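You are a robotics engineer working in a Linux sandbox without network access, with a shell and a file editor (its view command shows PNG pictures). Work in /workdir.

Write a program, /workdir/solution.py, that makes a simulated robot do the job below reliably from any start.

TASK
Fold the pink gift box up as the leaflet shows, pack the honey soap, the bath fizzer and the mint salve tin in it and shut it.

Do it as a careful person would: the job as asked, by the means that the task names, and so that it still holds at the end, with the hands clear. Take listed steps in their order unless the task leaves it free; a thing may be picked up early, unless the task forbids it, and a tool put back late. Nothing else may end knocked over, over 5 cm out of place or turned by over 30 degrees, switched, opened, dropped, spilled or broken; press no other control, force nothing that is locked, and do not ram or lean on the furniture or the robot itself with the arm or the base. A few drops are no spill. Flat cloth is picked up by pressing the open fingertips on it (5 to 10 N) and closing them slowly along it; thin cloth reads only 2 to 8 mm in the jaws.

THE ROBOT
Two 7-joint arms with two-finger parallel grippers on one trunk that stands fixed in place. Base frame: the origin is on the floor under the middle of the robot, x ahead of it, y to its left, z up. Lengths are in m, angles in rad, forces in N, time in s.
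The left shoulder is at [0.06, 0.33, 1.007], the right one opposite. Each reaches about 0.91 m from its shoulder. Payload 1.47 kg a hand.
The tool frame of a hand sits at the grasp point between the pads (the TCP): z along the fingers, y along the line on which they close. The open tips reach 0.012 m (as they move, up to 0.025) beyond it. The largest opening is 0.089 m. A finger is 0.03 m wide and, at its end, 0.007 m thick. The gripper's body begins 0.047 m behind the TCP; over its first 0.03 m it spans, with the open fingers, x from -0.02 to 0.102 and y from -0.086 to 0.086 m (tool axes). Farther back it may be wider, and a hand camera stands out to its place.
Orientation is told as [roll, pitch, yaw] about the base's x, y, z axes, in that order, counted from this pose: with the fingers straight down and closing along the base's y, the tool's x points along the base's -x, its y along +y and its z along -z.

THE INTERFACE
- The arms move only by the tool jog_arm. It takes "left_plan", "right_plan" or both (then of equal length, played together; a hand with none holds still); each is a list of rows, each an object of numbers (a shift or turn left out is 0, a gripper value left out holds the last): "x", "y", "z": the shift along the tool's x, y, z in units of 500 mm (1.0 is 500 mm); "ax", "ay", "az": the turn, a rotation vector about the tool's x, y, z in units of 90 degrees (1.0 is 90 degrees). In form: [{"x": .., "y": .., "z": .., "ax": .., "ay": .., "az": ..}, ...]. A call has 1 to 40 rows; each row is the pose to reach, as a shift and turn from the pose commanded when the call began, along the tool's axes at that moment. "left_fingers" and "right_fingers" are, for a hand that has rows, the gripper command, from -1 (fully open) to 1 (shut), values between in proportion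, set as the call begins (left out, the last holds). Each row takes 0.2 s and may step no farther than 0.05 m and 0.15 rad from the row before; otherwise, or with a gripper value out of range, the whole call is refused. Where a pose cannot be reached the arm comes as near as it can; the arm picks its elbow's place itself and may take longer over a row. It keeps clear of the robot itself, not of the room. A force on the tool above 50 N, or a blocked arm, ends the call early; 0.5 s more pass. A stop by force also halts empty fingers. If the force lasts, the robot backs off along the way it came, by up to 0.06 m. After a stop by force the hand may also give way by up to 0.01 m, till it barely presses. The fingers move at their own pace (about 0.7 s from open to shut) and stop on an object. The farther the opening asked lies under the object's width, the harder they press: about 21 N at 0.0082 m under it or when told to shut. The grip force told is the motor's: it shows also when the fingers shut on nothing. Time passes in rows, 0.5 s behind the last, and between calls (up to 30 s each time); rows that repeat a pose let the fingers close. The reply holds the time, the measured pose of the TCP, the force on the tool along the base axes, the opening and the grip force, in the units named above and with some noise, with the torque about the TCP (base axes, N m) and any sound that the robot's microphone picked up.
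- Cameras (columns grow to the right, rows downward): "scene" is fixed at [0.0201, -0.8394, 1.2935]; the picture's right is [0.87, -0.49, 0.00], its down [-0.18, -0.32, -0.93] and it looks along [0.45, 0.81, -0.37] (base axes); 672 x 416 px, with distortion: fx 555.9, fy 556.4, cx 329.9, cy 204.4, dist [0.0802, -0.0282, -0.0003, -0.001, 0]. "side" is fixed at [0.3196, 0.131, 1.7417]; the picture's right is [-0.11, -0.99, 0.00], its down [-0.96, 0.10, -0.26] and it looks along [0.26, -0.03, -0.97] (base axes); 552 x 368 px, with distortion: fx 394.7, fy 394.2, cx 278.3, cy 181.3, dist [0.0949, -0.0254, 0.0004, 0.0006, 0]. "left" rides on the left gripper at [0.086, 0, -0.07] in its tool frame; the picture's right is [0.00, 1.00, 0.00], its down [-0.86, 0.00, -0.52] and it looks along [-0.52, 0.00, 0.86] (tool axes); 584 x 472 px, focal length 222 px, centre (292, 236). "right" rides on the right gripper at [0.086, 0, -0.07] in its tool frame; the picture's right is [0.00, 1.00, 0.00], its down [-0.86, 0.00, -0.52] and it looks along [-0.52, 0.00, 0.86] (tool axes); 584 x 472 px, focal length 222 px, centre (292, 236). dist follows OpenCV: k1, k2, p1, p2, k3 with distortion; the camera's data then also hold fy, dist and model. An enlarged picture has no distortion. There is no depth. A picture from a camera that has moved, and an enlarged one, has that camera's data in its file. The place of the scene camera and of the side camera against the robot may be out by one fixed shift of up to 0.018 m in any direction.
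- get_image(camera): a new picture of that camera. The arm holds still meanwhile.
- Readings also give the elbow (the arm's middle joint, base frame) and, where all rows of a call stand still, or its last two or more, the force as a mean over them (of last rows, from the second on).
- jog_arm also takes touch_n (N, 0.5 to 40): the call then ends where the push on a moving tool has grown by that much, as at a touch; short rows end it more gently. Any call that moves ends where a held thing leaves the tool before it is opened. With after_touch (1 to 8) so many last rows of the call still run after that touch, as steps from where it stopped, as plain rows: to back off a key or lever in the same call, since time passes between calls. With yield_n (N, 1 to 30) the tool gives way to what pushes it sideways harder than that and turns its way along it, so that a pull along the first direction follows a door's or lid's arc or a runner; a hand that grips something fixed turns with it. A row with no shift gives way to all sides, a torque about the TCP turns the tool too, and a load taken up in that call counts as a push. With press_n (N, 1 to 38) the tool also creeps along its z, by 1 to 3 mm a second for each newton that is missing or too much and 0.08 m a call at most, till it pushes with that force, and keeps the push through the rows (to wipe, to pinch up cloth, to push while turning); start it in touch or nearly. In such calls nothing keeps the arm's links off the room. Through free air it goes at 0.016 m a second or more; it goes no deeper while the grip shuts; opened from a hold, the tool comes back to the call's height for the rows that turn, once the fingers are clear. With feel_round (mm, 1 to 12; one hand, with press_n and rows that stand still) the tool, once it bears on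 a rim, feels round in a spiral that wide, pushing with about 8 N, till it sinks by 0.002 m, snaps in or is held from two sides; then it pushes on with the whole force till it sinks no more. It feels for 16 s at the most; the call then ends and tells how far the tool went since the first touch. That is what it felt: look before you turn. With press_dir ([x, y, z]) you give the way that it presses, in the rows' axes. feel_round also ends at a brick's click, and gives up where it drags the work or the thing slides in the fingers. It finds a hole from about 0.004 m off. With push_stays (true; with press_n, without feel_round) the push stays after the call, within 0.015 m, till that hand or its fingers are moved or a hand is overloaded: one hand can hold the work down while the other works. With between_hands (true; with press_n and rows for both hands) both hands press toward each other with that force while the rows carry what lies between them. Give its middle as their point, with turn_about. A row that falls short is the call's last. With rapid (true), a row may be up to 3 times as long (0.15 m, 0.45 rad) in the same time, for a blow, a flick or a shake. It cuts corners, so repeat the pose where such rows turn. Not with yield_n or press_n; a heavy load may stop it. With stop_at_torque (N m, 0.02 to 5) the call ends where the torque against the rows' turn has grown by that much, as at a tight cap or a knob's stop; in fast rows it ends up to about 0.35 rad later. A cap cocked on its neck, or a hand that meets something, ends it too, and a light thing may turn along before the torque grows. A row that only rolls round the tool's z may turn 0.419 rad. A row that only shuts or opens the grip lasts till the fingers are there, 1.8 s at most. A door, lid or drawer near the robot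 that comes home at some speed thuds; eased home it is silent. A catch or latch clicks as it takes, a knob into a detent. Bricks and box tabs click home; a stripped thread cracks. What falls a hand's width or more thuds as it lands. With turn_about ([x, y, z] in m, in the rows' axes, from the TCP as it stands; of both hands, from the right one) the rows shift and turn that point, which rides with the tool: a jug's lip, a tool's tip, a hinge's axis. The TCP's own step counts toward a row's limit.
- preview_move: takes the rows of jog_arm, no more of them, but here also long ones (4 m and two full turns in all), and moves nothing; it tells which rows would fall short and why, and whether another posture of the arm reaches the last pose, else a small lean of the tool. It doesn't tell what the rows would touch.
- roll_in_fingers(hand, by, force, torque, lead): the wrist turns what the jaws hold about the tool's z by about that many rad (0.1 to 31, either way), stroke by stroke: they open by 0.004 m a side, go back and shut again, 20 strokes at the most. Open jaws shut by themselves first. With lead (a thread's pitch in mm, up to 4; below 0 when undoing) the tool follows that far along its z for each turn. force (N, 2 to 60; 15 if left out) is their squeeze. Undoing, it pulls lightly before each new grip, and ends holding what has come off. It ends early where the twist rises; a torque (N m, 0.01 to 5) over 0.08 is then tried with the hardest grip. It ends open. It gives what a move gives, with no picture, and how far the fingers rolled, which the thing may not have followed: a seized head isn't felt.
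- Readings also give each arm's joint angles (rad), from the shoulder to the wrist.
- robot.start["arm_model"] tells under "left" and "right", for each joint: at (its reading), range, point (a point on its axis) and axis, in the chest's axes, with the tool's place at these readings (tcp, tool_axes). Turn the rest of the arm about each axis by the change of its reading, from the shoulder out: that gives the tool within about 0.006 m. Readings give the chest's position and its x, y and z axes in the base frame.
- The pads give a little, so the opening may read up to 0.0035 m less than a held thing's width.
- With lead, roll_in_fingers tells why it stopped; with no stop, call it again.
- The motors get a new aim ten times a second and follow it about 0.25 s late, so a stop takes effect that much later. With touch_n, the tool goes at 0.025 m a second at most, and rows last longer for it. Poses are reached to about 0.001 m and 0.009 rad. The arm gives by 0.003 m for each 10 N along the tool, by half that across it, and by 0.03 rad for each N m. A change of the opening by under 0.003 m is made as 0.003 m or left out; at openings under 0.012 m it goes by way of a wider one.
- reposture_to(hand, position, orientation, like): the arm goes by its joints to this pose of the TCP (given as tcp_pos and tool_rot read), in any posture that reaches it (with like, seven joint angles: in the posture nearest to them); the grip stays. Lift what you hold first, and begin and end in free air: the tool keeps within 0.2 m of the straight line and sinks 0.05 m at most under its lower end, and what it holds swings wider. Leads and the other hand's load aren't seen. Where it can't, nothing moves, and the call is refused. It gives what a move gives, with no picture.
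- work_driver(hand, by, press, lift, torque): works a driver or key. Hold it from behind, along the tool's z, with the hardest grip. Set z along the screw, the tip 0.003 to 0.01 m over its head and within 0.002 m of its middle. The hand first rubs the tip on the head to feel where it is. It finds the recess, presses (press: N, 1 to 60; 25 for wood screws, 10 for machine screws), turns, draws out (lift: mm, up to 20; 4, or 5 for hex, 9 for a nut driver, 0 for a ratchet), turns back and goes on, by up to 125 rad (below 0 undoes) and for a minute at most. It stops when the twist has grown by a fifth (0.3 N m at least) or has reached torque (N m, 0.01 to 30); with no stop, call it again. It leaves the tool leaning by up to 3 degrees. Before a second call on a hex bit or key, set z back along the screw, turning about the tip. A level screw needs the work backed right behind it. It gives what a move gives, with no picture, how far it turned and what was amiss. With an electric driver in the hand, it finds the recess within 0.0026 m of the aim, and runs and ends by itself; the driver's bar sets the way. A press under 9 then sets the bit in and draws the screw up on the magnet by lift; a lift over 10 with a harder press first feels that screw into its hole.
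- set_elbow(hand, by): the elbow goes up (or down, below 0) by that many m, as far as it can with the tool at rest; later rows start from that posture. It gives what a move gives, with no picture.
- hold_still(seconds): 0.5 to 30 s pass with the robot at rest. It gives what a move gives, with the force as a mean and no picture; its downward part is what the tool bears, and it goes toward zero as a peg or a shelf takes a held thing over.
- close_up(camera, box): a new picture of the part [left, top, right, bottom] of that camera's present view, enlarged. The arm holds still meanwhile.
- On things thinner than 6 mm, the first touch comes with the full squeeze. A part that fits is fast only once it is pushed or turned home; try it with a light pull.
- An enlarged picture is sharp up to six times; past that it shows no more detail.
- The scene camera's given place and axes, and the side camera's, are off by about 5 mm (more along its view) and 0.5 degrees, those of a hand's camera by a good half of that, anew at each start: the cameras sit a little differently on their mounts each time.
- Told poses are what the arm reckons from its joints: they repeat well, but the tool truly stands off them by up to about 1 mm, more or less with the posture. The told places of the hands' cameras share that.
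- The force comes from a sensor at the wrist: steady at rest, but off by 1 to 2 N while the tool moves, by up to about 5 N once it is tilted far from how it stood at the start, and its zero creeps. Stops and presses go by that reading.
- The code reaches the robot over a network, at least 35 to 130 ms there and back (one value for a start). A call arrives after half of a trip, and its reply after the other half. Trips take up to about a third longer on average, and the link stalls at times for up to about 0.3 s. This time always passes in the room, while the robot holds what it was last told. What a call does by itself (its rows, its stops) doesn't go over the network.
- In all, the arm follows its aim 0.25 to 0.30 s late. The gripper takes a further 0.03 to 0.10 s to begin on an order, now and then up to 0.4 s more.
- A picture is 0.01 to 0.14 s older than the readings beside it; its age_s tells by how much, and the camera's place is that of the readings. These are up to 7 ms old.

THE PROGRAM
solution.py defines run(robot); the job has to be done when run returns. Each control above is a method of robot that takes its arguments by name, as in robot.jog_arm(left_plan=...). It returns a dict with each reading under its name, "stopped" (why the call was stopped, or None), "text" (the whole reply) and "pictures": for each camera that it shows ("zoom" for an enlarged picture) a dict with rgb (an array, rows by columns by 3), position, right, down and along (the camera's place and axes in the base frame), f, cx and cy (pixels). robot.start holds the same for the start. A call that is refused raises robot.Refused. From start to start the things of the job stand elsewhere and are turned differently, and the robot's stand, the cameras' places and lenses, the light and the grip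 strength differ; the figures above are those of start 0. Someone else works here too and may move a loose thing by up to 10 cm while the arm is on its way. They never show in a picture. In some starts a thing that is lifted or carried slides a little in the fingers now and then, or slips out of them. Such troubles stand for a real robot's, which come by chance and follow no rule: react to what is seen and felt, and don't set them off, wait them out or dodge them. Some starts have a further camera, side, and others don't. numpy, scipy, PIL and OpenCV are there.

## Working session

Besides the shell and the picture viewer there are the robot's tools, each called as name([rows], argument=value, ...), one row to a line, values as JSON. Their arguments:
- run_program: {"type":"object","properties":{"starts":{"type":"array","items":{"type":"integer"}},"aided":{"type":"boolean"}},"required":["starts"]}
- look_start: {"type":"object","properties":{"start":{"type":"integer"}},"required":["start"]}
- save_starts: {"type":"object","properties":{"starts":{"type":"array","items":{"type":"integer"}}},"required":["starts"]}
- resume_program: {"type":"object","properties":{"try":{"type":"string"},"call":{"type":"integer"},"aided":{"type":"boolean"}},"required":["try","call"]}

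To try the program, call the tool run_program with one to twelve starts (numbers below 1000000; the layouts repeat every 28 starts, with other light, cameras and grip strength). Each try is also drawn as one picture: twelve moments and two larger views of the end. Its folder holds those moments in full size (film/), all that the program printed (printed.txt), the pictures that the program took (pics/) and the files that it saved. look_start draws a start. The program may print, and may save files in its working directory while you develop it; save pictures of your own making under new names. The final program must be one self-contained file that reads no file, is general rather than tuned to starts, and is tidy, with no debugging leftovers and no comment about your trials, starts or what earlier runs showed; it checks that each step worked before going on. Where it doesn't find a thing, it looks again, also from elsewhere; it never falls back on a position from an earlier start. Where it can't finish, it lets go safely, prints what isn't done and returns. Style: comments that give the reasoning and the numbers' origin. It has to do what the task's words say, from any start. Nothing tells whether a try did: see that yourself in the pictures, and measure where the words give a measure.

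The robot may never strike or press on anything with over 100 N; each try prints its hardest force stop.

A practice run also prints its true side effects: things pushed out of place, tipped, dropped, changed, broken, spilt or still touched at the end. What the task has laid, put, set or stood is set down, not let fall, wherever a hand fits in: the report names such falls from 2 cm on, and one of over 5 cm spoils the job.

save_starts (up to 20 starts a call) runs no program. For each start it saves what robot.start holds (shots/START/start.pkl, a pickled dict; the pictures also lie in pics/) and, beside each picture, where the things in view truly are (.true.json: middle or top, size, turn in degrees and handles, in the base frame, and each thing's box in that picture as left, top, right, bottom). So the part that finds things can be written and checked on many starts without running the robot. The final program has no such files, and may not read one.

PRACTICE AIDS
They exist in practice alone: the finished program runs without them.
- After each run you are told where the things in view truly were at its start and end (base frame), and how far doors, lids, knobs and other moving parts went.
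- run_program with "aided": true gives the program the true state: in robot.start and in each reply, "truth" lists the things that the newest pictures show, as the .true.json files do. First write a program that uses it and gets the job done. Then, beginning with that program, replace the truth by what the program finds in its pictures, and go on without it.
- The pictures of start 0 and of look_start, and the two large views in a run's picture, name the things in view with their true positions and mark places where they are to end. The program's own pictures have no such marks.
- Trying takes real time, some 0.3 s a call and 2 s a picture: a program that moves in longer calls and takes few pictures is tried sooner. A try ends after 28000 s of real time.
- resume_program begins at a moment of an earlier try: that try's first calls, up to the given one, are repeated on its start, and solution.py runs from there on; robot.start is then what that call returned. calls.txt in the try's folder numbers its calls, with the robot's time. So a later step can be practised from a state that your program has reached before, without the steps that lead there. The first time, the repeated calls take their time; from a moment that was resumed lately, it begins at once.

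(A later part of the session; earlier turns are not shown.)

run_program(starts=[1145,1146,1147,1148,1149,1150,1151,1152,1153,1154,1155,1156])

```text
start 1145: the program ran to its end; ended at 1045 s after 506 calls; force stops 0; side effects: none; picture: runs/077_start1145/film.png
truly, at the start (base frame, m): pink gift box middle [0.512, 0.195, 0.741], turned -21.0 degrees; honey soap middle [0.649, -0.188, 0.75], turned 54.0 degrees; pink gift box inside top [0.512, 0.197, 0.743], turned -21.0 degrees; bath fizzer middle [0.48, -0.159, 0.75], turned 103.0 degrees; mint salve tin middle [0.575, -0.091, 0.749], turned -56.0 degrees; pink gift box left side middle [0.408, 0.235, 0.741], turned to 0.0 degrees (shut 90.0, open 0.0); pink gift box back wall middle [0.55, 0.295, 0.741], turned to -0.0 degrees (shut 90.0, open 0.0); pink gift box front wall middle [0.474, 0.096, 0.741], turned to -0.0 degrees (shut 90.0, open 0.0); pink gift box left back ear middle [0.446, 0.334, 0.741], turned to 0.0 degrees (shut 90.0, open 0.0); pink gift box right side middle [0.615, 0.156, 0.741], turned to 0.0 degrees (shut 90.0, open 0.0); pink gift box left front ear middle [0.37, 0.135, 0.741], turned to -0.0 degrees (shut 90.0, open 0.0); pink gift box wall top middle [0.464, 0.07, 0.741], turned to -0.0 degrees (shut 90.0, open 0.0); pink gift box right back ear middle [0.653, 0.254, 0.741], turned to 0.0 degrees (shut 90.0, open 0.0); pink gift box inner wall middle [0.454, 0.044, 0.741], turned to 0.0 degrees (shut 90.0, open 0.0); pink gift box right front ear middle [0.577, 0.055, 0.741], turned to -0.0 degrees (shut 90.0, open 0.0); pink gift box lid middle [0.586, 0.389, 0.741], turned to 0.0 degrees (shut 90.0, open 0.0)
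truly, at the end (base frame, m): pink gift box middle [0.518, 0.103, 0.741], turned 0.0 degrees; honey soap middle [0.481, 0.099, 0.753], turned 90.0 degrees; pink gift box inside top [0.518, 0.105, 0.743], turned 0.0 degrees; bath fizzer middle [0.553, 0.077, 0.753], turned 177.0 degrees; mint salve tin middle [0.552, 0.135, 0.753], turned 20.0 degrees; pink gift box left back ear middle [0.459, 0.182, 0.766], turned to 89.4 degrees (shut 90.0, open 0.0); pink gift box back wall middle [0.519, 0.186, 0.766], turned to 87.8 degrees (shut 90.0, open 0.0); pink gift box right back ear middle [0.578, 0.181, 0.766], turned to 89.4 degrees (shut 90.0, open 0.0); pink gift box lid middle [0.518, 0.11, 0.79], turned to 92.2 degrees (shut 90.0, open 0.0); pink gift box left lid wing middle [0.436, 0.107, 0.772], turned to 88.1 degrees (shut 90.0, open 0.0); pink gift box left side middle [0.431, 0.104, 0.766], turned to 89.2 degrees (shut 90.0, open 0.0); pink gift box right lid wing middle [0.601, 0.107, 0.772], turned to 87.7 degrees (shut 90.0, open 0.0); pink gift box right side middle [0.605, 0.103, 0.766], turned to 89.2 degrees (shut 90.0, open 0.0); pink gift box wall top middle [0.518, 0.025, 0.791], turned to 88.0 degrees (shut 90.0, open 0.0); pink gift box left front ear middle [0.46, 0.025, 0.766], turned to 89.6 degrees (shut 90.0, open 0.0); pink gift box front wall middle [0.518, 0.021, 0.766], turned to 89.4 degrees (shut 90.0, open 0.0)
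truly, parts that move: pink gift box left side turns from 90 (shut) to 0 (open) degrees: 0 at the start, 0 to 146.2 on the way, 89.2 at the end; pink gift box back wall turns from 90 (shut) to 0 (open) degrees: -0 at the start, -1.9 to 90.5 on the way, 87.8 at the end; pink gift box front wall turns from 90 (shut) to 0 (open) degrees: -0 at the start, -0 to 90.7 on the way, 89.4 at the end; pink gift box left back ear turns from 90 (shut) to 0 (open) degrees: 0 at the start, -23.6 to 146.1 on the way, 89.4 at the end; pink gift box right side turns from 90 (shut) to 0 (open) degrees: 0 at the start, 0 to 146.9 on the way, 89.2 at the end; pink gift box left front ear turns from 90 (shut) to 0 (open) degrees: -0 at the start, -23.2 to 146.3 on the way, 89.6 at the end; pink gift box wall top turns from 90 (shut) to 0 (open) degrees: -0 at the start, -0 to 98.2 on the way, 88 at the end; pink gift box right back ear turns from 90 (shut) to 0 (open) degrees: 0 at the start, -25.8 to 145.9 on the way, 89.4 at the end
The box is folded, packed and shut.

start 1146: the program ran to its end; ended at 1048 s after 499 calls; force stops 0; side effects: none; picture: runs/077_start1146/film.png
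truly, at the start (base frame, m): pink gift box middle [0.628, 0.089, 0.741], turned -25.0 degrees; honey soap middle [0.582, -0.148, 0.75], turned -174.0 degrees; pink gift box inside top [0.629, 0.091, 0.743], turned -25.0 degrees; bath fizzer middle [0.737, -0.327, 0.75], turned 74.0 degrees; mint salve tin middle [0.81, 0.023, 0.749], turned -172.0 degrees; pink gift box inner wall middle [0.561, -0.058, 0.741], turned to 0.0 degrees (shut 90.0, open 0.0); pink gift box wall top middle [0.572, -0.033, 0.741], turned to -0.0 degrees (shut 90.0, open 0.0); pink gift box right front ear middle [0.684, -0.055, 0.741], turned to -0.0 degrees (shut 90.0, open 0.0); pink gift box front wall middle [0.584, -0.007, 0.741], turned to -0.0 degrees (shut 90.0, open 0.0); pink gift box left side middle [0.527, 0.136, 0.741], turned to 0.0 degrees (shut 90.0, open 0.0); pink gift box left back ear middle [0.571, 0.232, 0.741], turned to 0.0 degrees (shut 90.0, open 0.0); pink gift box left front ear middle [0.483, 0.038, 0.741], turned to -0.0 degrees (shut 90.0, open 0.0); pink gift box left lid wing middle [0.624, 0.323, 0.741], turned to 0.0 degrees (shut 90.0, open 0.0); pink gift box right side middle [0.729, 0.043, 0.741], turned to 0.0 degrees (shut 90.0, open 0.0); pink gift box back wall middle [0.673, 0.186, 0.741], turned to -0.0 degrees (shut 90.0, open 0.0)
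truly, at the end (base frame, m): pink gift box middle [0.564, 0.103, 0.741], turned 0.0 degrees; honey soap middle [0.529, 0.098, 0.753], turned -89.0 degrees; pink gift box inside top [0.564, 0.104, 0.743], turned 0.0 degrees; bath fizzer middle [0.601, 0.074, 0.753], turned 135.0 degrees; mint salve tin middle [0.6, 0.132, 0.753], turned -97.0 degrees; pink gift box left back ear middle [0.504, 0.181, 0.766], turned to 89.5 degrees (shut 90.0, open 0.0); pink gift box back wall middle [0.563, 0.185, 0.766], turned to 87.5 degrees (shut 90.0, open 0.0); pink gift box right back ear middle [0.623, 0.181, 0.766], turned to 89.4 degrees (shut 90.0, open 0.0); pink gift box left lid wing middle [0.481, 0.106, 0.772], turned to 87.8 degrees (shut 90.0, open 0.0); pink gift box lid middle [0.564, 0.11, 0.791], turned to 92.1 degrees (shut 90.0, open 0.0); pink gift box left side middle [0.477, 0.102, 0.766], turned to 89.2 degrees (shut 90.0, open 0.0); pink gift box left front ear middle [0.507, 0.024, 0.766], turned to 89.6 degrees (shut 90.0, open 0.0); pink gift box wall top middle [0.564, 0.024, 0.791], turned to 88.2 degrees (shut 90.0, open 0.0)
truly, parts that move: pink gift box inner wall turns from 90 (shut) to 0 (open) degrees: 0 at the start, 0 to 109.2 on the way, 91 at the end; pink gift box wall top turns from 90 (shut) to 0 (open) degrees: -0 at the start, -0 to 98.3 on the way, 88.2 at the end; pink gift box right front ear turns from 90 (shut) to 0 (open) degrees: -0 at the start, -24.2 to 146.2 on the way, 89.6 at the end; pink gift box front wall turns from 90 (shut) to 0 (open) degrees: -0 at the start, -0 to 90.6 on the way, 89.4 at the end; pink gift box left side turns from 90 (shut) to 0 (open) degrees: 0 at the start, 0 to 146.3 on the way, 89.2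 at the end; pink gift box left back ear turns from 90 (shut) to 0 (open) degrees: 0 at the start, -23.9 to 146.2 on the way, 89.5 at the end; pink gift box left front ear turns from 90 (shut) to 0 (open) degrees: -0 at the start, -23.5 to 146.6 on the way, 89.6 at the end; pink gift box left lid wing turns from 90 (shut) to 0 (open) degrees: 0 at the start, 0 to 147.7 on the way, 87.8 at the end
The box is folded, packed and shut.

start 1147: the program ran to its end; ended at 1020 s after 511 calls; force stops 0; side effects: none; picture: runs/077_start1147/film.png
truly, at the start (base frame, m): pink gift box middle [0.52, 0.173, 0.741], turned 1.0 degrees; honey soap middle [0.566, -0.104, 0.75], turned -111.0 degrees; pink gift box inside top [0.52, 0.174, 0.743], turned 1.0 degrees; bath fizzer middle [0.718, -0.147, 0.75], turned -57.0 degrees; mint salve tin middle [0.442, -0.128, 0.749], turned 114.0 degrees; pink gift box back wall middle [0.519, 0.279, 0.741], turned to -0.0 degrees (shut 90.0, open 0.0); pink gift box left back ear middle [0.408, 0.277, 0.741], turned to 0.0 degrees (shut 90.0, open 0.0); pink gift box left side middle [0.409, 0.171, 0.741], turned to 0.0 degrees (shut 90.0, open 0.0); pink gift box lid middle [0.518, 0.38, 0.741], turned to 0.0 degrees (shut 90.0, open 0.0); pink gift box left lid wing middle [0.417, 0.382, 0.741], turned to 0.0 degrees (shut 90.0, open 0.0); pink gift box right back ear middle [0.63, 0.28, 0.741], turned to 0.0 degrees (shut 90.0, open 0.0); pink gift box right side middle [0.631, 0.174, 0.741], turned to 0.0 degrees (shut 90.0, open 0.0); pink gift box front wall middle [0.522, 0.066, 0.741], turned to -0.0 degrees (shut 90.0, open 0.0); pink gift box left front ear middle [0.411, 0.064, 0.741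], turned to -0.0 degrees (shut 90.0, open 0.0); pink gift box right lid wing middle [0.618, 0.384, 0.741], turned to 0.0 degrees (shut 90.0, open 0.0); pink gift box wall top middle [0.522, 0.038, 0.741], turned to -0.0 degrees (shut 90.0, open 0.0)
truly, at the end (base frame, m): pink gift box middle [0.516, 0.1, 0.741], turned 0.0 degrees; honey soap middle [0.48, 0.095, 0.753], turned -90.0 degrees; pink gift box inside top [0.516, 0.101, 0.743], turned 0.0 degrees; bath fizzer middle [0.552, 0.073, 0.753], turned 3.0 degrees; mint salve tin middle [0.552, 0.129, 0.753], turned -171.0 degrees; pink gift box left back ear middle [0.457, 0.178, 0.766], turned to 89.4 degrees (shut 90.0, open 0.0); pink gift box back wall middle [0.516, 0.182, 0.766], turned to 87.7 degrees (shut 90.0, open 0.0); pink gift box right back ear middle [0.575, 0.178, 0.766], turned to 89.4 degrees (shut 90.0, open 0.0); pink gift box lid middle [0.516, 0.106, 0.791], turned to 91.6 degrees (shut 90.0, open 0.0); pink gift box left lid wing middle [0.434, 0.103, 0.773], turned to 88.4 degrees (shut 90.0, open 0.0); pink gift box left side middle [0.429, 0.1, 0.766], turned to 89.1 degrees (shut 90.0, open 0.0); pink gift box right lid wing middle [0.599, 0.103, 0.773], turned to 87.7 degrees (shut 90.0, open 0.0); pink gift box wall top middle [0.516, 0.021, 0.791], turned to 88.6 degrees (shut 90.0, open 0.0); pink gift box left front ear middle [0.458, 0.021, 0.766], turned to 89.6 degrees (shut 90.0, open 0.0); pink gift box right side middle [0.603, 0.099, 0.766], turned to 89.1 degrees (shut 90.0, open 0.0); pink gift box front wall middle [0.516, 0.018, 0.766], turned to 89.4 degrees (shut 90.0, open 0.0)
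truly, parts that move: pink gift box back wall turns from 90 (shut) to 0 (open) degrees: -0 at the start, -1.9 to 90.5 on the way, 87.7 at the end; pink gift box left back ear turns from 90 (shut) to 0 (open) degrees: 0 at the start, -22.7 to 146 on the way, 89.4 at the end; pink gift box left side turns from 90 (shut) to 0 (open) degrees: 0 at the start, 0 to 145.9 on the way, 89.1 at the end; pink gift box lid turns from 90 (shut) to 0 (open) degrees: 0 at the start, -2.6 to 91.6 on the way, 91.6 at the end; pink gift box left lid wing turns from 90 (shut) to 0 (open) degrees: 0 at the start, -0.2 to 148.4 on the way, 88.4 at the end; pink gift box right back ear turns from 90 (shut) to 0 (open) degrees: 0 at the start, -23.5 to 146.1 on the way, 89.4 at the end; pink gift box right side turns from 90 (shut) to 0 (open) degrees: 0 at the start, 0 to 146.2 on the way, 89.1 at the end; pink gift box front wall turns from 90 (shut) to 0 (open) degrees: -0 at the start, -0 to 90.7 on the way, 89.4 at the end
Trouble: the right hand was stopped (stopped in row 4 (right hand): the held thing left the tool; the commanded pose is now the measured one). Letting go.
The box is folded, packed and shut.

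start 1148: the program ran to its end; ended at 1095 s after 514 calls; force stops 0; side effects: none; picture: runs/077_start1148/film.png
truly, at the start (base frame, m): pink gift box middle [0.675, 0.37, 0.741], turned 177.0 degrees; honey soap middle [0.608, -0.168, 0.75], turned -153.0 degrees; pink gift box inside top [0.675, 0.368, 0.743], turned 177.0 degrees; bath fizzer middle [0.828, 0.033, 0.75], turned 133.0 degrees; mint salve tin middle [0.492, 0.053, 0.749], turned -79.0 degrees; pink gift box right back ear middle [0.559, 0.27, 0.741], turned to 0.0 degrees (shut 90.0, open 0.0); pink gift box right side middle [0.564, 0.375, 0.741], turned to 0.0 degrees (shut 90.0, open 0.0); pink gift box right lid wing middle [0.564, 0.165, 0.741], turned to 0.0 degrees (shut 90.0, open 0.0); pink gift box right front ear middle [0.569, 0.483, 0.741], turned to -0.0 degrees (shut 90.0, open 0.0); pink gift box back wall middle [0.67, 0.264, 0.741], turned to -0.0 degrees (shut 90.0, open 0.0); pink gift box lid middle [0.664, 0.163, 0.741], turned to 0.0 degrees (shut 90.0, open 0.0); pink gift box lid flap middle [0.66, 0.066, 0.741], turned to 0.0 degrees (shut 90.0, open 0.0); pink gift box front wall middle [0.68, 0.476, 0.741], turned to -0.0 degrees (shut 90.0, open 0.0); pink gift box wall top middle [0.682, 0.504, 0.741], turned to -0.0 degrees (shut 90.0, open 0.0); pink gift box inner wall middle [0.683, 0.531, 0.741], turned to 0.0 degrees (shut 90.0, open 0.0); pink gift box left back ear middle [0.78, 0.259, 0.741], turned to 0.0 degrees (shut 90.0, open 0.0)
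truly, at the end (base frame, m): pink gift box middle [0.516, 0.1, 0.741], turned 0.0 degrees; honey soap middle [0.48, 0.087, 0.753], turned -90.0 degrees; pink gift box inside top [0.516, 0.102, 0.743], turned 0.0 degrees; bath fizzer middle [0.552, 0.074, 0.753], turned -152.0 degrees; mint salve tin middle [0.551, 0.131, 0.753], turned -4.0 degrees; pink gift box left back ear middle [0.456, 0.179, 0.766], turned to 89.5 degrees (shut 90.0, open 0.0); pink gift box back wall middle [0.516, 0.183, 0.766], turned to 88.7 degrees (shut 90.0, open 0.0); pink gift box right back ear middle [0.575, 0.179, 0.766], turned to 89.5 degrees (shut 90.0, open 0.0); pink gift box lid middle [0.516, 0.106, 0.79], turned to 91.4 degrees (shut 90.0, open 0.0); pink gift box left lid wing middle [0.433, 0.103, 0.772], turned to 87.9 degrees (shut 90.0, open 0.0); pink gift box left side middle [0.429, 0.1, 0.766], turned to 89.2 degrees (shut 90.0, open 0.0); pink gift box right lid wing middle [0.599, 0.104, 0.772], turned to 87.7 degrees (shut 90.0, open 0.0); pink gift box wall top middle [0.516, 0.022, 0.791], turned to 88.7 degrees (shut 90.0, open 0.0); pink gift box right side middle [0.603, 0.101, 0.766], turned to 89.2 degrees (shut 90.0, open 0.0); pink gift box left front ear middle [0.459, 0.022, 0.766], turned to 89.6 degrees (shut 90.0, open 0.0); pink gift box front wall middle [0.516, 0.019, 0.766], turned to 89.4 degrees (shut 90.0, open 0.0)
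truly, parts that move: pink gift box right back ear turns from 90 (shut) to 0 (open) degrees: 0 at the start, -23.1 to 145.6 on the way, 89.5 at the end; pink gift box right side turns from 90 (shut) to 0 (open) degrees: 0 at the start, 0 to 146 on the way, 89.2 at the end; pink gift box right lid wing turns from 90 (shut) to 0 (open) degrees: 0 at the start, -0.4 to 146.9 on the way, 87.7 at the end; pink gift box right front ear turns from 90 (shut) to 0 (open) degrees: -0 at the start, -22.8 to 145.9 on the way, 89.6 at the end; pink gift box back wall turns from 90 (shut) to 0 (open) degrees: -0 at the start, -1.8 to 90.5 on the way, 88.7 at the end; pink gift box lid turns from 90 (shut) to 0 (open) degrees: 0 at the start, -2.4 to 91.4 on the way, 91.4 at the end; pink gift box lid flap turns from 90 (shut) to 0 (open) degrees: 0 at the start, -2.2 to 121.5 on the way, 88.5 at the end; pink gift box front wall turns from 90 (shut) to 0 (open) degrees: -0 at the start, -0 to 90.6 on the way, 89.4 at the end
The box is folded, packed and shut.

start 1149: the program ran to its end; ended at 1019 s after 489 calls; force stops 0; side effects: none; picture: runs/077_start1149/film.png
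truly, at the start (base frame, m): pink gift box middle [0.523, 0.028, 0.741], turned 48.0 degrees; honey soap middle [0.464, -0.256, 0.75], turned 178.0 degrees; pink gift box inside top [0.521, 0.029, 0.743], turned 48.0 degrees; bath fizzer middle [0.59, -0.232, 0.75], turned 134.0 degrees; mint salve tin middle [0.558, -0.333, 0.749], turned -94.0 degrees; pink gift box back wall middle [0.444, 0.1, 0.741], turned to -0.0 degrees (shut 90.0, open 0.0); pink gift box right back ear middle [0.519, 0.181, 0.741], turned to 0.0 degrees (shut 90.0, open 0.0); pink gift box lid middle [0.37, 0.168, 0.741], turned to -0.0 degrees (shut 90.0, open 0.0); pink gift box left back ear middle [0.37, 0.018, 0.741], turned to 0.0 degrees (shut 90.0, open 0.0); pink gift box right lid wing middle [0.435, 0.245, 0.741], turned to 0.0 degrees (shut 90.0, open 0.0); pink gift box right side middle [0.598, 0.11, 0.741], turned to -0.0 degrees (shut 90.0, open 0.0); pink gift box left lid wing middle [0.299, 0.096, 0.741], turned to 0.0 degrees (shut 90.0, open 0.0); pink gift box left side middle [0.448, -0.054, 0.741], turned to 0.0 degrees (shut 90.0, open 0.0); pink gift box lid flap middle [0.298, 0.233, 0.741], turned to 0.0 degrees (shut 90.0, open 0.0); pink gift box front wall middle [0.601, -0.044, 0.741], turned to -0.0 degrees (shut 90.0, open 0.0); pink gift box right front ear middle [0.677, 0.038, 0.741], turned to -0.0 degrees (shut 90.0, open 0.0)
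truly, at the end (base frame, m): pink gift box middle [0.519, 0.1, 0.741], turned 0.0 degrees; honey soap middle [0.481, 0.098, 0.753], turned -91.0 degrees; pink gift box inside top [0.519, 0.102, 0.743], turned 0.0 degrees; bath fizzer middle [0.552, 0.075, 0.753], turned -167.0 degrees; mint salve tin middle [0.552, 0.132, 0.753], turned -34.0 degrees; pink gift box left back ear middle [0.46, 0.179, 0.766], turned to 89.4 degrees (shut 90.0, open 0.0); pink gift box back wall middle [0.519, 0.183, 0.766], turned to 87.3 degrees (shut 90.0, open 0.0); pink gift box right back ear middle [0.579, 0.178, 0.766], turned to 89.4 degrees (shut 90.0, open 0.0); pink gift box lid middle [0.519, 0.107, 0.792], turned to 91.8 degrees (shut 90.0, open 0.0); pink gift box left lid wing middle [0.436, 0.104, 0.773], turned to 87.8 degrees (shut 90.0, open 0.0); pink gift box left side middle [0.432, 0.101, 0.766], turned to 89.6 degrees (shut 90.0, open 0.0); pink gift box right lid wing middle [0.602, 0.103, 0.773], turned to 87.8 degrees (shut 90.0, open 0.0); pink gift box wall top middle [0.518, 0.021, 0.79], turned to 92.1 degrees (shut 90.0, open 0.0); pink gift box left front ear middle [0.461, 0.022, 0.766], turned to 89.6 degrees (shut 90.0, open 0.0); pink gift box right side middle [0.605, 0.099, 0.766], turned to 89.6 degrees (shut 90.0, open 0.0); pink gift box front wall middle [0.518, 0.018, 0.766], turned to 89.4 degrees (shut 90.0, open 0.0)
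truly, parts that move: pink gift box back wall turns from 90 (shut) to 0 (open) degrees: -0 at the start, -1.8 to 90.5 on the way, 87.3 at the end; pink gift box right back ear turns from 90 (shut) to 0 (open) degrees: 0 at the start, -18.2 to 145.4 on the way, 89.4 at the end; pink gift box lid turns from 90 (shut) to 0 (open) degrees: -0 at the start, -2.7 to 91.8 on the way, 91.8 at the end; pink gift box left back ear turns from 90 (shut) to 0 (open) degrees: 0 at the start, -23.1 to 146.4 on the way, 89.4 at the end; pink gift box right lid wing turns from 90 (shut) to 0 (open) degrees: 0 at the start, -0.1 to 147.5 on the way, 87.8 at the end; pink gift box right side turns from 90 (shut) to 0 (open) degrees: -0 at the start, -0 to 144.2 on the way, 89.6 at the end; pink gift box left lid wing turns from 90 (shut) to 0 (open) degrees: 0 at the start, 0 to 147.4 on the way, 87.8 at the end; pink gift box left side turns from 90 (shut) to 0 (open) degrees: 0 at the start, 0 to 146 on the way, 89.6 at the end
The box is folded, packed and shut.

start 1150: the program ran to its end; ended at 280 s after 141 calls; force stops 0; side effects: none; picture: runs/077_start1150/film.png
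truly, at the start (base frame, m): pink gift box middle [0.614, 0.183, 0.741], turned 31.0 degrees; honey soap middle [0.49, -0.191, 0.75], turned 27.0 degrees; pink gift box inside top [0.613, 0.185, 0.743], turned 31.0 degrees; bath fizzer middle [0.809, -0.039, 0.75], turned 98.0 degrees; mint salve tin middle [0.473, 0.011, 0.749], turned -44.0 degrees; pink gift box left lid wing middle [0.419, 0.312, 0.741], turned to 0.0 degrees (shut 90.0, open 0.0); pink gift box left back ear middle [0.464, 0.217, 0.741], turned to 0.0 degrees (shut 90.0, open 0.0); pink gift box lid middle [0.507, 0.361, 0.741], turned to 0.0 degrees (shut 90.0, open 0.0); pink gift box back wall middle [0.559, 0.274, 0.741], turned to -0.0 degrees (shut 90.0, open 0.0); pink gift box left side middle [0.518, 0.126, 0.741], turned to 0.0 degrees (shut 90.0, open 0.0); pink gift box lid flap middle [0.457, 0.444, 0.741], turned to 0.0 degrees (shut 90.0, open 0.0); pink gift box right lid wing middle [0.591, 0.416, 0.741], turned to 0.0 degrees (shut 90.0, open 0.0); pink gift box right back ear middle [0.654, 0.331, 0.741], turned to 0.0 degrees (shut 90.0, open 0.0); pink gift box right side middle [0.709, 0.241, 0.741], turned to 0.0 degrees (shut 90.0, open 0.0); pink gift box left front ear middle [0.574, 0.034, 0.741], turned to -0.0 degrees (shut 90.0, open 0.0); pink gift box front wall middle [0.668, 0.092, 0.741], turned to -0.0 degrees (shut 90.0, open 0.0)
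truly, at the end (base frame, m): pink gift box middle [0.618, 0.182, 0.742], turned 31.0 degrees; honey soap middle [0.49, -0.191, 0.75], turned 27.0 degrees; pink gift box inside top [0.617, 0.184, 0.743], turned 31.0 degrees; bath fizzer middle [0.809, -0.039, 0.75], turned 98.0 degrees; mint salve tin middle [0.473, 0.011, 0.749], turned -44.0 degrees; pink gift box lid flap middle [0.46, 0.442, 0.741], turned to 0.0 degrees (shut 90.0, open 0.0); pink gift box lid middle [0.51, 0.36, 0.741], turned to 0.0 degrees (shut 90.0, open 0.0); pink gift box left lid wing middle [0.422, 0.31, 0.742], turned to 0.0 degrees (shut 90.0, open 0.0); pink gift box right lid wing middle [0.595, 0.415, 0.742], turned to 0.0 degrees (shut 90.0, open 0.0); pink gift box back wall middle [0.562, 0.273, 0.742], turned to -0.0 degrees (shut 90.0, open 0.0); pink gift box left back ear middle [0.468, 0.215, 0.742], turned to 0.0 degrees (shut 90.0, open 0.0); pink gift box right back ear middle [0.658, 0.33, 0.742], turned to 0.0 degrees (shut 90.0, open 0.0); pink gift box left side middle [0.522, 0.125, 0.742], turned to 0.0 degrees (shut 90.0, open 0.0); pink gift box right side middle [0.713, 0.24, 0.742], turned to 0.0 degrees (shut 90.0, open 0.0)
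truly, parts that move: pink gift box left lid wing turns from 90 (shut) to 0 (open) degrees: 0 at the start, 0 to 0 on the way, 0 at the end; pink gift box left back ear turns from 90 (shut) to 0 (open) degrees: 0 at the start, 0 to 0 on the way, 0 at the end; pink gift box lid turns from 90 (shut) to 0 (open) degrees: 0 at the start, 0 to 0 on the way, 0 at the end; pink gift box back wall turns from 90 (shut) to 0 (open) degrees: -0 at the start, -0 to -0 on the way, -0 at the end; pink gift box left side turns from 90 (shut) to 0 (open) degrees: 0 at the start, 0 to 0 on the way, 0 at the end; pink gift box lid flap turns from 90 (shut) to 0 (open) degrees: 0 at the start, 0 to 0 on the way, 0 at the end; pink gift box right lid wing turns from 90 (shut) to 0 (open) degrees: 0 at the start, 0 to 0 on the way, 0 at the end; pink gift box right back ear turns from 90 (shut) to 0 (open) degrees: 0 at the start, 0 to 0 on the way, 0 at the end
Trouble: the honey soap is not to be seen. Letting go.
Trouble: the honey soap is not to be seen. Letting go.
Trouble: the pictures do not agree with the height of the table. Letting go.
Trouble: the honey soap is not to be seen. Letting go.
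Trouble: the pictures do not agree with the height of the table. Letting go.
Trouble: the pictures do not agree with the height of the table. Letting go.
Not done: find the box and the goods; lay the box out; check the cameras against the box; fold up the first side; fold up the second side; fold in the front ears; raise the front wall and roll it over; fold in the back ears; raise the back wall; fold the wings and the flap; pack the soap, the fizzer and the tin; shut the lid.

start 1151: the program ran to its end; ended at 1108 s after 548 calls; force stops 0; side effects: none; picture: runs/077_start1151/film.png
truly, at the start (base frame, m): pink gift box middle [0.568, 0.19, 0.741], turned 51.0 degrees; honey soap middle [0.633, -0.13, 0.75], turned 81.0 degrees; pink gift box inside top [0.566, 0.192, 0.743], turned 51.0 degrees; bath fizzer middle [0.541, -0.274, 0.75], turned -53.0 degrees; mint salve tin middle [0.548, -0.064, 0.749], turned -116.0 degrees; pink gift box left back ear middle [0.416, 0.172, 0.741], turned to 0.0 degrees (shut 90.0, open 0.0); pink gift box left lid wing middle [0.341, 0.246, 0.741], turned to 0.0 degrees (shut 90.0, open 0.0); pink gift box back wall middle [0.486, 0.258, 0.741], turned to -0.0 degrees (shut 90.0, open 0.0); pink gift box lid middle [0.408, 0.322, 0.741], turned to -0.0 degrees (shut 90.0, open 0.0); pink gift box left side middle [0.497, 0.104, 0.741], turned to 0.0 degrees (shut 90.0, open 0.0); pink gift box left front ear middle [0.58, 0.036, 0.741], turned to -0.0 degrees (shut 90.0, open 0.0); pink gift box lid flap middle [0.333, 0.383, 0.741], turned to -0.0 degrees (shut 90.0, open 0.0); pink gift box right back ear middle [0.556, 0.343, 0.741], turned to 0.0 degrees (shut 90.0, open 0.0); pink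 gift box right lid wing middle [0.469, 0.402, 0.741], turned to 0.0 degrees (shut 90.0, open 0.0); pink gift box right side middle [0.638, 0.276, 0.741], turned to -0.0 degrees (shut 90.0, open 0.0); pink gift box front wall middle [0.65, 0.123, 0.741], turned to -0.0 degrees (shut 90.0, open 0.0)
truly, at the end (base frame, m): pink gift box middle [0.515, 0.102, 0.741], turned 0.0 degrees; honey soap middle [0.48, 0.097, 0.753], turned 90.0 degrees; pink gift box inside top [0.515, 0.103, 0.743], turned 0.0 degrees; bath fizzer middle [0.551, 0.074, 0.753], turned 7.0 degrees; mint salve tin middle [0.551, 0.132, 0.753], turned -39.0 degrees; pink gift box left back ear middle [0.456, 0.18, 0.766], turned to 89.4 degrees (shut 90.0, open 0.0); pink gift box back wall middle [0.515, 0.184, 0.766], turned to 87.6 degrees (shut 90.0, open 0.0); pink gift box right back ear middle [0.574, 0.18, 0.766], turned to 89.4 degrees (shut 90.0, open 0.0); pink gift box lid middle [0.515, 0.109, 0.791], turned to 92.3 degrees (shut 90.0, open 0.0); pink gift box left lid wing middle [0.432, 0.105, 0.772], turned to 87.8 degrees (shut 90.0, open 0.0); pink gift box left side middle [0.428, 0.101, 0.766], turned to 89.2 degrees (shut 90.0, open 0.0); pink gift box right lid wing middle [0.598, 0.106, 0.772], turned to 87.7 degrees (shut 90.0, open 0.0); pink gift box wall top middle [0.515, 0.023, 0.791], turned to 89.0 degrees (shut 90.0, open 0.0); pink gift box right side middle [0.602, 0.102, 0.766], turned to 89.2 degrees (shut 90.0, open 0.0); pink gift box left front ear middle [0.458, 0.023, 0.766], turned to 89.6 degrees (shut 90.0, open 0.0); pink gift box front wall middle [0.515, 0.02, 0.766], turned to 89.4 degrees (shut 90.0, open 0.0)
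truly, parts that move: pink gift box left back ear turns from 90 (shut) to 0 (open) degrees: 0 at the start, -24.5 to 146.1 on the way, 89.4 at the end; pink gift box left lid wing turns from 90 (shut) to 0 (open) degrees: 0 at the start, 0 to 147.6 on the way, 87.8 at the end; pink gift box back wall turns from 90 (shut) to 0 (open) degrees: -0 at the start, -1.8 to 90.5 on the way, 87.6 at the end; pink gift box lid turns from 90 (shut) to 0 (open) degrees: -0 at the start, -2.5 to 92.3 on the way, 92.3 at the end; pink gift box left side turns from 90 (shut) to 0 (open) degrees: 0 at the start, 0 to 146.5 on the way, 89.2 at the end; pink gift box left front ear turns from 90 (shut) to 0 (open) degrees: -0 at the start, -24.1 to 146.7 on the way, 89.6 at the end; pink gift box lid flap turns from 90 (shut) to 0 (open) degrees: -0 at the start, -2.3 to 121.3 on the way, 87.4 at the end; pink gift box right back ear turns from 90 (shut) to 0 (open) degrees: 0 at the start, -27 to 145.5 on the way, 89.4 at the end
Trouble: the right hand was stopped (stopped in row 9 (right hand): the held thing left the tool; the commanded pose is now the measured one). Letting go.
The box is folded, packed and shut.

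start 1152: the program ran to its end; ended at 1018 s after 503 calls; force stops 0; side effects: none; picture: runs/077_start1152/film.png
truly, at the start (base frame, m): pink gift box middle [0.524, 0.24, 0.741], turned -13.0 degrees; honey soap middle [0.407, -0.045, 0.75], turned -23.0 degrees; pink gift box inside top [0.524, 0.241, 0.743], turned -13.0 degrees; bath fizzer middle [0.59, -0.07, 0.75], turned -1.0 degrees; mint salve tin middle [0.454, -0.175, 0.749], turned 126.0 degrees; pink gift box back wall middle [0.548, 0.343, 0.741], turned to -0.0 degrees (shut 90.0, open 0.0); pink gift box right back ear middle [0.656, 0.317, 0.741], turned to 0.0 degrees (shut 90.0, open 0.0); pink gift box right side middle [0.632, 0.214, 0.741], turned to 0.0 degrees (shut 90.0, open 0.0); pink gift box left back ear middle [0.44, 0.368, 0.741], turned to 0.0 degrees (shut 90.0, open 0.0); pink gift box lid middle [0.571, 0.441, 0.741], turned to 0.0 degrees (shut 90.0, open 0.0); pink gift box left side middle [0.415, 0.265, 0.741], turned to 0.0 degrees (shut 90.0, open 0.0); pink gift box right lid wing middle [0.67, 0.421, 0.741], turned to 0.0 degrees (shut 90.0, open 0.0); pink gift box front wall middle [0.499, 0.136, 0.741], turned to -0.0 degrees (shut 90.0, open 0.0); pink gift box left lid wing middle [0.474, 0.468, 0.741], turned to 0.0 degrees (shut 90.0, open 0.0); pink gift box wall top middle [0.493, 0.109, 0.741], turned to -0.0 degrees (shut 90.0, open 0.0); pink gift box right front ear middle [0.607, 0.11, 0.741], turned to -0.0 degrees (shut 90.0, open 0.0)
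truly, at the end (base frame, m): pink gift box middle [0.516, 0.102, 0.741], turned 0.0 degrees; honey soap middle [0.48, 0.097, 0.753], turned 90.0 degrees; pink gift box inside top [0.516, 0.103, 0.743], turned 0.0 degrees; bath fizzer middle [0.551, 0.074, 0.753], turned 73.0 degrees; mint salve tin middle [0.551, 0.132, 0.753], turned -174.0 degrees; pink gift box left back ear middle [0.457, 0.18, 0.766], turned to 89.8 degrees (shut 90.0, open 0.0); pink gift box back wall middle [0.516, 0.184, 0.766], turned to 87.7 degrees (shut 90.0, open 0.0); pink gift box right back ear middle [0.576, 0.18, 0.766], turned to 89.8 degrees (shut 90.0, open 0.0); pink gift box lid middle [0.516, 0.108, 0.791], turned to 91.9 degrees (shut 90.0, open 0.0); pink gift box left lid wing middle [0.434, 0.105, 0.772], turned to 88.6 degrees (shut 90.0, open 0.0); pink gift box left side middle [0.429, 0.102, 0.766], turned to 89.2 degrees (shut 90.0, open 0.0); pink gift box right lid wing middle [0.599, 0.105, 0.772], turned to 87.7 degrees (shut 90.0, open 0.0); pink gift box wall top middle [0.516, 0.023, 0.791], turned to 86.1 degrees (shut 90.0, open 0.0); pink gift box right side middle [0.603, 0.101, 0.766], turned to 89.2 degrees (shut 90.0, open 0.0); pink gift box left front ear middle [0.458, 0.023, 0.766], turned to 89.6 degrees (shut 90.0, open 0.0); pink gift box front wall middle [0.516, 0.02, 0.766], turned to 89.4 degrees (shut 90.0, open 0.0)
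truly, parts that move: pink gift box back wall turns from 90 (shut) to 0 (open) degrees: -0 at the start, -1.9 to 90.5 on the way, 87.7 at the end; pink gift box right back ear turns from 90 (shut) to 0 (open) degrees: 0 at the start, -23.8 to 146.6 on the way, 89.8 at the end; pink gift box right side turns from 90 (shut) to 0 (open) degrees: 0 at the start, 0 to 146.2 on the way, 89.2 at the end; pink gift box left back ear turns from 90 (shut) to 0 (open) degrees: 0 at the start, -22.9 to 146.1 on the way, 89.8 at the end; pink gift box lid turns from 90 (shut) to 0 (open) degrees: 0 at the start, -2.6 to 91.9 on the way, 91.9 at the end; pink gift box left side turns from 90 (shut) to 0 (open) degrees: 0 at the start, 0 to 145.9 on the way, 89.2 at the end; pink gift box right lid wing turns from 90 (shut) to 0 (open) degrees: 0 at the start, -0.2 to 147.1 on the way, 87.7 at the end; pink gift box front wall turns from 90 (shut) to 0 (open) degrees: -0 at the start, -0 to 90.7 on the way, 89.4 at the end
The box is folded, packed and shut.

start 1153: the program ran to its end; ended at 1004 s after 490 calls; force stops 0; side effects: none; picture: runs/077_start1153/film.png
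truly, at the start (base frame, m): pink gift box middle [0.58, 0.18, 0.741], turned -21.0 degrees; honey soap middle [0.601, -0.079, 0.75], turned 67.0 degrees; pink gift box inside top [0.581, 0.181, 0.743], turned -21.0 degrees; bath fizzer middle [0.53, -0.171, 0.75], turned -113.0 degrees; mint salve tin middle [0.699, -0.148, 0.749], turned 121.0 degrees; pink gift box left front ear middle [0.438, 0.118, 0.741], turned to -0.0 degrees (shut 90.0, open 0.0); pink gift box left side middle [0.476, 0.219, 0.741], turned to 0.0 degrees (shut 90.0, open 0.0); pink gift box front wall middle [0.543, 0.08, 0.741], turned to -0.0 degrees (shut 90.0, open 0.0); pink gift box wall top middle [0.533, 0.054, 0.741], turned to -0.0 degrees (shut 90.0, open 0.0); pink gift box inner wall middle [0.523, 0.028, 0.741], turned to 0.0 degrees (shut 90.0, open 0.0); pink gift box left back ear middle [0.513, 0.318, 0.741], turned to 0.0 degrees (shut 90.0, open 0.0); pink gift box back wall middle [0.617, 0.279, 0.741], turned to -0.0 degrees (shut 90.0, open 0.0); pink gift box right front ear middle [0.646, 0.04, 0.741], turned to -0.0 degrees (shut 90.0, open 0.0); pink gift box right side middle [0.684, 0.141, 0.741], turned to 0.0 degrees (shut 90.0, open 0.0); pink gift box left lid wing middle [0.559, 0.412, 0.741], turned to 0.0 degrees (shut 90.0, open 0.0); pink gift box right back ear middle [0.721, 0.24, 0.741], turned to 0.0 degrees (shut 90.0, open 0.0)
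truly, at the end (base frame, m): pink gift box middle [0.518, 0.104, 0.741], turned 0.0 degrees; honey soap middle [0.48, 0.1, 0.753], turned 90.0 degrees; pink gift box inside top [0.518, 0.106, 0.743], turned 0.0 degrees; bath fizzer middle [0.552, 0.078, 0.753], turned -53.0 degrees; mint salve tin middle [0.551, 0.135, 0.753], turned -179.0 degrees; pink gift box left back ear middle [0.459, 0.183, 0.766], turned to 89.6 degrees (shut 90.0, open 0.0); pink gift box back wall middle [0.518, 0.187, 0.766], turned to 87.5 degrees (shut 90.0, open 0.0); pink gift box right back ear middle [0.578, 0.183, 0.766], turned to 89.6 degrees (shut 90.0, open 0.0); pink gift box lid middle [0.518, 0.111, 0.791], turned to 91.9 degrees (shut 90.0, open 0.0); pink gift box left lid wing middle [0.436, 0.108, 0.772], turned to 87.7 degrees (shut 90.0, open 0.0); pink gift box left side middle [0.432, 0.104, 0.766], turned to 89.1 degrees (shut 90.0, open 0.0); pink gift box right lid wing middle [0.601, 0.108, 0.772], turned to 87.7 degrees (shut 90.0, open 0.0); pink gift box right side middle [0.605, 0.104, 0.766], turned to 89.1 degrees (shut 90.0, open 0.0); pink gift box wall top middle [0.518, 0.026, 0.791], turned to 87.6 degrees (shut 90.0, open 0.0); pink gift box left front ear middle [0.461, 0.026, 0.766], turned to 89.6 degrees (shut 90.0, open 0.0); pink gift box front wall middle [0.518, 0.022, 0.766], turned to 89.4 degrees (shut 90.0, open 0.0)
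truly, parts that move: pink gift box left front ear turns from 90 (shut) to 0 (open) degrees: -0 at the start, -23.5 to 146.6 on the way, 89.6 at the end; pink gift box left side turns from 90 (shut) to 0 (open) degrees: 0 at the start, 0 to 146.2 on the way, 89.1 at the end; pink gift box front wall turns from 90 (shut) to 0 (open) degrees: -0 at the start, -0 to 90.7 on the way, 89.4 at the end; pink gift box wall top turns from 90 (shut) to 0 (open) degrees: -0 at the start, -0 to 98.3 on the way, 87.6 at the end; pink gift box inner wall turns from 90 (shut) to 0 (open) degrees: 0 at the start, 0 to 108.9 on the way, 91.6 at the end; pink gift box left back ear turns from 90 (shut) to 0 (open) degrees: 0 at the start, -23.8 to 147 on the way, 89.6 at the end; pink gift box back wall turns from 90 (shut) to 0 (open) degrees: -0 at the start, -1.9 to 90.5 on the way, 87.5 at the end; pink gift box right front ear turns from 90 (shut) to 0 (open) degrees: -0 at the start, -24.3 to 146.3 on the way, 89.6 at the end
The box is folded, packed and shut.

start 1154: the program ran to its end; ended at 1039 s after 485 calls; force stops 0; side effects: none; picture: runs/077_start1154/film.png
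truly, at the start (base frame, m): pink gift box middle [0.595, 0.24, 0.741], turned -176.0 degrees; honey soap middle [0.633, -0.139, 0.75], turned 40.0 degrees; pink gift box inside top [0.595, 0.238, 0.743], turned -176.0 degrees; bath fizzer middle [0.767, -0.129, 0.75], turned 71.0 degrees; mint salve tin middle [0.77, -0.043, 0.749], turned 25.0 degrees; pink gift box right side middle [0.484, 0.232, 0.741], turned to -0.0 degrees (shut 90.0, open 0.0); pink gift box right front ear middle [0.477, 0.339, 0.741], turned to -0.0 degrees (shut 90.0, open 0.0); pink gift box right back ear middle [0.491, 0.127, 0.741], turned to 0.0 degrees (shut 90.0, open 0.0); pink gift box front wall middle [0.588, 0.346, 0.741], turned to -0.0 degrees (shut 90.0, open 0.0); pink gift box wall top middle [0.586, 0.373, 0.741], turned to -0.0 degrees (shut 90.0, open 0.0); pink gift box inner wall middle [0.584, 0.401, 0.741], turned to 0.0 degrees (shut 90.0, open 0.0); pink gift box right lid wing middle [0.508, 0.023, 0.741], turned to 0.0 degrees (shut 90.0, open 0.0); pink gift box back wall middle [0.602, 0.134, 0.741], turned to -0.0 degrees (shut 90.0, open 0.0); pink gift box lid flap middle [0.615, -0.063, 0.741], turned to 0.0 degrees (shut 90.0, open 0.0); pink gift box left side middle [0.706, 0.247, 0.741], turned to 0.0 degrees (shut 90.0, open 0.0); pink gift box lid middle [0.609, 0.033, 0.741], turned to 0.0 degrees (shut 90.0, open 0.0)
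truly, at the end (base frame, m): pink gift box middle [0.566, 0.102, 0.741], turned 0.0 degrees; honey soap middle [0.529, 0.101, 0.753], turned 90.0 degrees; pink gift box inside top [0.566, 0.104, 0.743], turned 0.0 degrees; bath fizzer middle [0.601, 0.075, 0.753], turned 134.0 degrees; mint salve tin middle [0.6, 0.133, 0.753], turned 69.0 degrees; pink gift box left back ear middle [0.506, 0.181, 0.766], turned to 89.4 degrees (shut 90.0, open 0.0); pink gift box back wall middle [0.566, 0.185, 0.766], turned to 87.7 degrees (shut 90.0, open 0.0); pink gift box right back ear middle [0.625, 0.181, 0.766], turned to 89.4 degrees (shut 90.0, open 0.0); pink gift box left lid wing middle [0.483, 0.106, 0.772], turned to 88.0 degrees (shut 90.0, open 0.0); pink gift box left side middle [0.479, 0.102, 0.766], turned to 89.2 degrees (shut 90.0, open 0.0); pink gift box lid middle [0.566, 0.109, 0.791], turned to 91.9 degrees (shut 90.0, open 0.0); pink gift box left front ear middle [0.508, 0.024, 0.766], turned to 89.6 degrees (shut 90.0, open 0.0); pink gift box wall top middle [0.566, 0.024, 0.791], turned to 88.2 degrees (shut 90.0, open 0.0)
truly, parts that move: pink gift box right side turns from 90 (shut) to 0 (open) degrees: -0 at the start, -0 to 146.7 on the way, 89.2 at the end; pink gift box right front ear turns from 90 (shut) to 0 (open) degrees: -0 at the start, -24.8 to 146.2 on the way, 89.6 at the end; pink gift box right back ear turns from 90 (shut) to 0 (open) degrees: 0 at the start, -25.3 to 146.1 on the way, 89.4 at the end; pink gift box front wall turns from 90 (shut) to 0 (open) degrees: -0 at the start, -0 to 90.6 on the way, 89.4 at the end; pink gift box wall top turns from 90 (shut) to 0 (open) degrees: -0 at the start, -0 to 98.2 on the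 way, 88.2 at the end; pink gift box inner wall turns from 90 (shut) to 0 (open) degrees: 0 at the start, 0 to 109.3 on the way, 91 at the end; pink gift box right lid wing turns from 90 (shut) to 0 (open) degrees: 0 at the start, 0 to 147.2 on the way, 87.7 at the end; pink gift box back wall turns from 90 (shut) to 0 (open) degrees: -0 at the start, -1.9 to 90.5 on the way, 87.7 at the end
The box is folded, packed and shut.

start 1155: the program ran to its end; ended at 1044 s after 519 calls; force stops 0; side effects: none; picture: runs/077_start1155/film.png
truly, at the start (base frame, m): pink gift box middle [0.618, 0.179, 0.741], turned -19.0 degrees; honey soap middle [0.438, -0.136, 0.75], turned 27.0 degrees; pink gift box inside top [0.619, 0.181, 0.743], turned -19.0 degrees; bath fizzer middle [0.785, -0.076, 0.75], turned -57.0 degrees; mint salve tin middle [0.611, -0.102, 0.749], turned 132.0 degrees; pink gift box left side middle [0.513, 0.215, 0.741], turned to 0.0 degrees (shut 90.0, open 0.0); pink gift box left front ear middle [0.478, 0.114, 0.741], turned to -0.0 degrees (shut 90.0, open 0.0); pink gift box left back ear middle [0.548, 0.315, 0.741], turned to 0.0 degrees (shut 90.0, open 0.0); pink gift box inner wall middle [0.566, 0.026, 0.741], turned to 0.0 degrees (shut 90.0, open 0.0); pink gift box wall top middle [0.575, 0.052, 0.741], turned to -0.0 degrees (shut 90.0, open 0.0); pink gift box front wall middle [0.584, 0.079, 0.741], turned to -0.0 degrees (shut 90.0, open 0.0); pink gift box back wall middle [0.653, 0.279, 0.741], turned to -0.0 degrees (shut 90.0, open 0.0); pink gift box left lid wing middle [0.592, 0.411, 0.741], turned to 0.0 degrees (shut 90.0, open 0.0); pink gift box right front ear middle [0.688, 0.041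, 0.741], turned to -0.0 degrees (shut 90.0, open 0.0); pink gift box lid middle [0.686, 0.375, 0.741], turned to 0.0 degrees (shut 90.0, open 0.0)
truly, at the end (base frame, m): pink gift box middle [0.517, 0.102, 0.741], turned 0.0 degrees; honey soap middle [0.481, 0.099, 0.753], turned 90.0 degrees; pink gift box inside top [0.517, 0.104, 0.743], turned 0.0 degrees; bath fizzer middle [0.552, 0.075, 0.753], turned 3.0 degrees; mint salve tin middle [0.552, 0.134, 0.753], turned -154.0 degrees; pink gift box left back ear middle [0.458, 0.181, 0.766], turned to 89.4 degrees (shut 90.0, open 0.0); pink gift box back wall middle [0.517, 0.185, 0.766], turned to 87.4 degrees (shut 90.0, open 0.0); pink gift box right back ear middle [0.576, 0.181, 0.766], turned to 89.4 degrees (shut 90.0, open 0.0); pink gift box lid middle [0.517, 0.11, 0.791], turned to 92.2 degrees (shut 90.0, open 0.0); pink gift box left lid wing middle [0.434, 0.107, 0.772], turned to 87.9 degrees (shut 90.0, open 0.0); pink gift box left side middle [0.43, 0.103, 0.766], turned to 89.3 degrees (shut 90.0, open 0.0); pink gift box right lid wing middle [0.6, 0.106, 0.772], turned to 87.8 degrees (shut 90.0, open 0.0); pink gift box wall top middle [0.517, 0.024, 0.791], turned to 89.7 degrees (shut 90.0, open 0.0); pink gift box right side middle [0.604, 0.102, 0.766], turned to 89.4 degrees (shut 90.0, open 0.0); pink gift box left front ear middle [0.459, 0.024, 0.766], turned to 89.6 degrees (shut 90.0, open 0.0); pink gift box front wall middle [0.517, 0.021, 0.766], turned to 89.4 degrees (shut 90.0, open 0.0)
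truly, parts that move: pink gift box left side turns from 90 (shut) to 0 (open) degrees: 0 at the start, 0 to 146.2 on the way, 89.3 at the end; pink gift box left front ear turns from 90 (shut) to 0 (open) degrees: -0 at the start, -23.4 to 146.3 on the way, 89.6 at the end; pink gift box left back ear turns from 90 (shut) to 0 (open) degrees: 0 at the start, -23.8 to 146.3 on the way, 89.4 at the end; pink gift box inner wall turns from 90 (shut) to 0 (open) degrees: 0 at the start, 0 to 109.5 on the way, 89.4 at the end; pink gift box wall top turns from 90 (shut) to 0 (open) degrees: -0 at the start, -0 to 98.1 on the way, 89.7 at the end; pink gift box front wall turns from 90 (shut) to 0 (open) degrees: -0 at the start, -0 to 91.3 on the way, 89.4 at the end; pink gift box back wall turns from 90 (shut) to 0 (open) degrees: -0 at the start, -1.8 to 90.5 on the way, 87.4 at the end; pink gift box left lid wing turns from 90 (shut) to 0 (open) degrees: 0 at the start, 0 to 147.8 on the way, 87.9 at the end
The box is folded, packed and shut.

start 1156: the program ran to its end; ended at 1051 s after 500 calls; force stops 0; side effects: none; picture: runs/077_start1156/film.png
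truly, at the start (base frame, m): pink gift box middle [0.537, 0.123, 0.741], turned 12.0 degrees; honey soap middle [0.546, -0.166, 0.75], turned -160.0 degrees; pink gift box inside top [0.537, 0.124, 0.743], turned 12.0 degrees; bath fizzer middle [0.775, -0.144, 0.75], turned -23.0 degrees; mint salve tin middle [0.762, -0.037, 0.749], turned -95.0 degrees; pink gift box right back ear middle [0.624, 0.249, 0.741], turned to 0.0 degrees (shut 90.0, open 0.0); pink gift box back wall middle [0.515, 0.227, 0.741], turned to -0.0 degrees (shut 90.0, open 0.0); pink gift box right lid wing middle [0.593, 0.349, 0.741], turned to 0.0 degrees (shut 90.0, open 0.0); pink gift box lid middle [0.495, 0.325, 0.741], turned to 0.0 degrees (shut 90.0, open 0.0); pink gift box right side middle [0.646, 0.145, 0.741], turned to 0.0 degrees (shut 90.0, open 0.0); pink gift box left back ear middle [0.407, 0.203, 0.741], turned to 0.0 degrees (shut 90.0, open 0.0); pink gift box left lid wing middle [0.395, 0.308, 0.741], turned to 0.0 degrees (shut 90.0, open 0.0); pink gift box lid flap middle [0.475, 0.42, 0.741], turned to 0.0 degrees (shut 90.0, open 0.0); pink gift box left side middle [0.428, 0.1, 0.741], turned to 0.0 degrees (shut 90.0, open 0.0); pink gift box right front ear middle [0.668, 0.04, 0.741], turned to -0.0 degrees (shut 90.0, open 0.0); pink gift box front wall middle [0.559, 0.019, 0.741], turned to -0.0 degrees (shut 90.0, open 0.0)
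truly, at the end (base frame, m): pink gift box middle [0.514, 0.103, 0.741], turned 0.0 degrees; honey soap middle [0.48, 0.093, 0.753], turned -90.0 degrees; pink gift box inside top [0.514, 0.104, 0.743], turned 0.0 degrees; bath fizzer middle [0.552, 0.074, 0.753], turned 37.0 degrees; mint salve tin middle [0.551, 0.131, 0.753], turned -35.0 degrees; pink gift box left back ear middle [0.455, 0.181, 0.766], turned to 89.4 degrees (shut 90.0, open 0.0); pink gift box back wall middle [0.514, 0.185, 0.766], turned to 88.0 degrees (shut 90.0, open 0.0); pink gift box right back ear middle [0.573, 0.181, 0.766], turned to 89.4 degrees (shut 90.0, open 0.0); pink gift box lid middle [0.514, 0.109, 0.791], turned to 91.6 degrees (shut 90.0, open 0.0); pink gift box left lid wing middle [0.432, 0.106, 0.772], turned to 88.2 degrees (shut 90.0, open 0.0); pink gift box left side middle [0.427, 0.102, 0.766], turned to 89.2 degrees (shut 90.0, open 0.0); pink gift box right lid wing middle [0.597, 0.106, 0.772], turned to 87.7 degrees (shut 90.0, open 0.0); pink gift box wall top middle [0.515, 0.024, 0.791], turned to 88.4 degrees (shut 90.0, open 0.0); pink gift box right side middle [0.601, 0.103, 0.766], turned to 89.2 degrees (shut 90.0, open 0.0); pink gift box left front ear middle [0.457, 0.024, 0.766], turned to 89.6 degrees (shut 90.0, open 0.0); pink gift box front wall middle [0.515, 0.021, 0.766], turned to 89.4 degrees (shut 90.0, open 0.0)
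truly, parts that move: pink gift box right back ear turns from 90 (shut) to 0 (open) degrees: 0 at the start, -24.6 to 146.2 on the way, 89.4 at the end; pink gift box back wall turns from 90 (shut) to 0 (open) degrees: -0 at the start, -1.8 to 90.5 on the way, 88 at the end; pink gift box right lid wing turns from 90 (shut) to 0 (open) degrees: 0 at the start, -0.3 to 146.9 on the way, 87.7 at the end; pink gift box lid turns from 90 (shut) to 0 (open) degrees: 0 at the start, -2.4 to 91.6 on the way, 91.6 at the end; pink gift box right side turns from 90 (shut) to 0 (open) degrees: 0 at the start, 0 to 146.5 on the way, 89.2 at the end; pink gift box left back ear turns from 90 (shut) to 0 (open) degrees: 0 at the start, -25.7 to 145.7 on the way, 89.4 at the end; pink gift box left lid wing turns from 90 (shut) to 0 (open) degrees: 0 at the start, 0 to 148.2 on the way, 88.2 at the end; pink gift box lid flap turns from 90 (shut) to 0 (open) degrees: 0 at the start, -2.5 to 121.5 on the way, 88.1 at the end
The box is folded, packed and shut.
```

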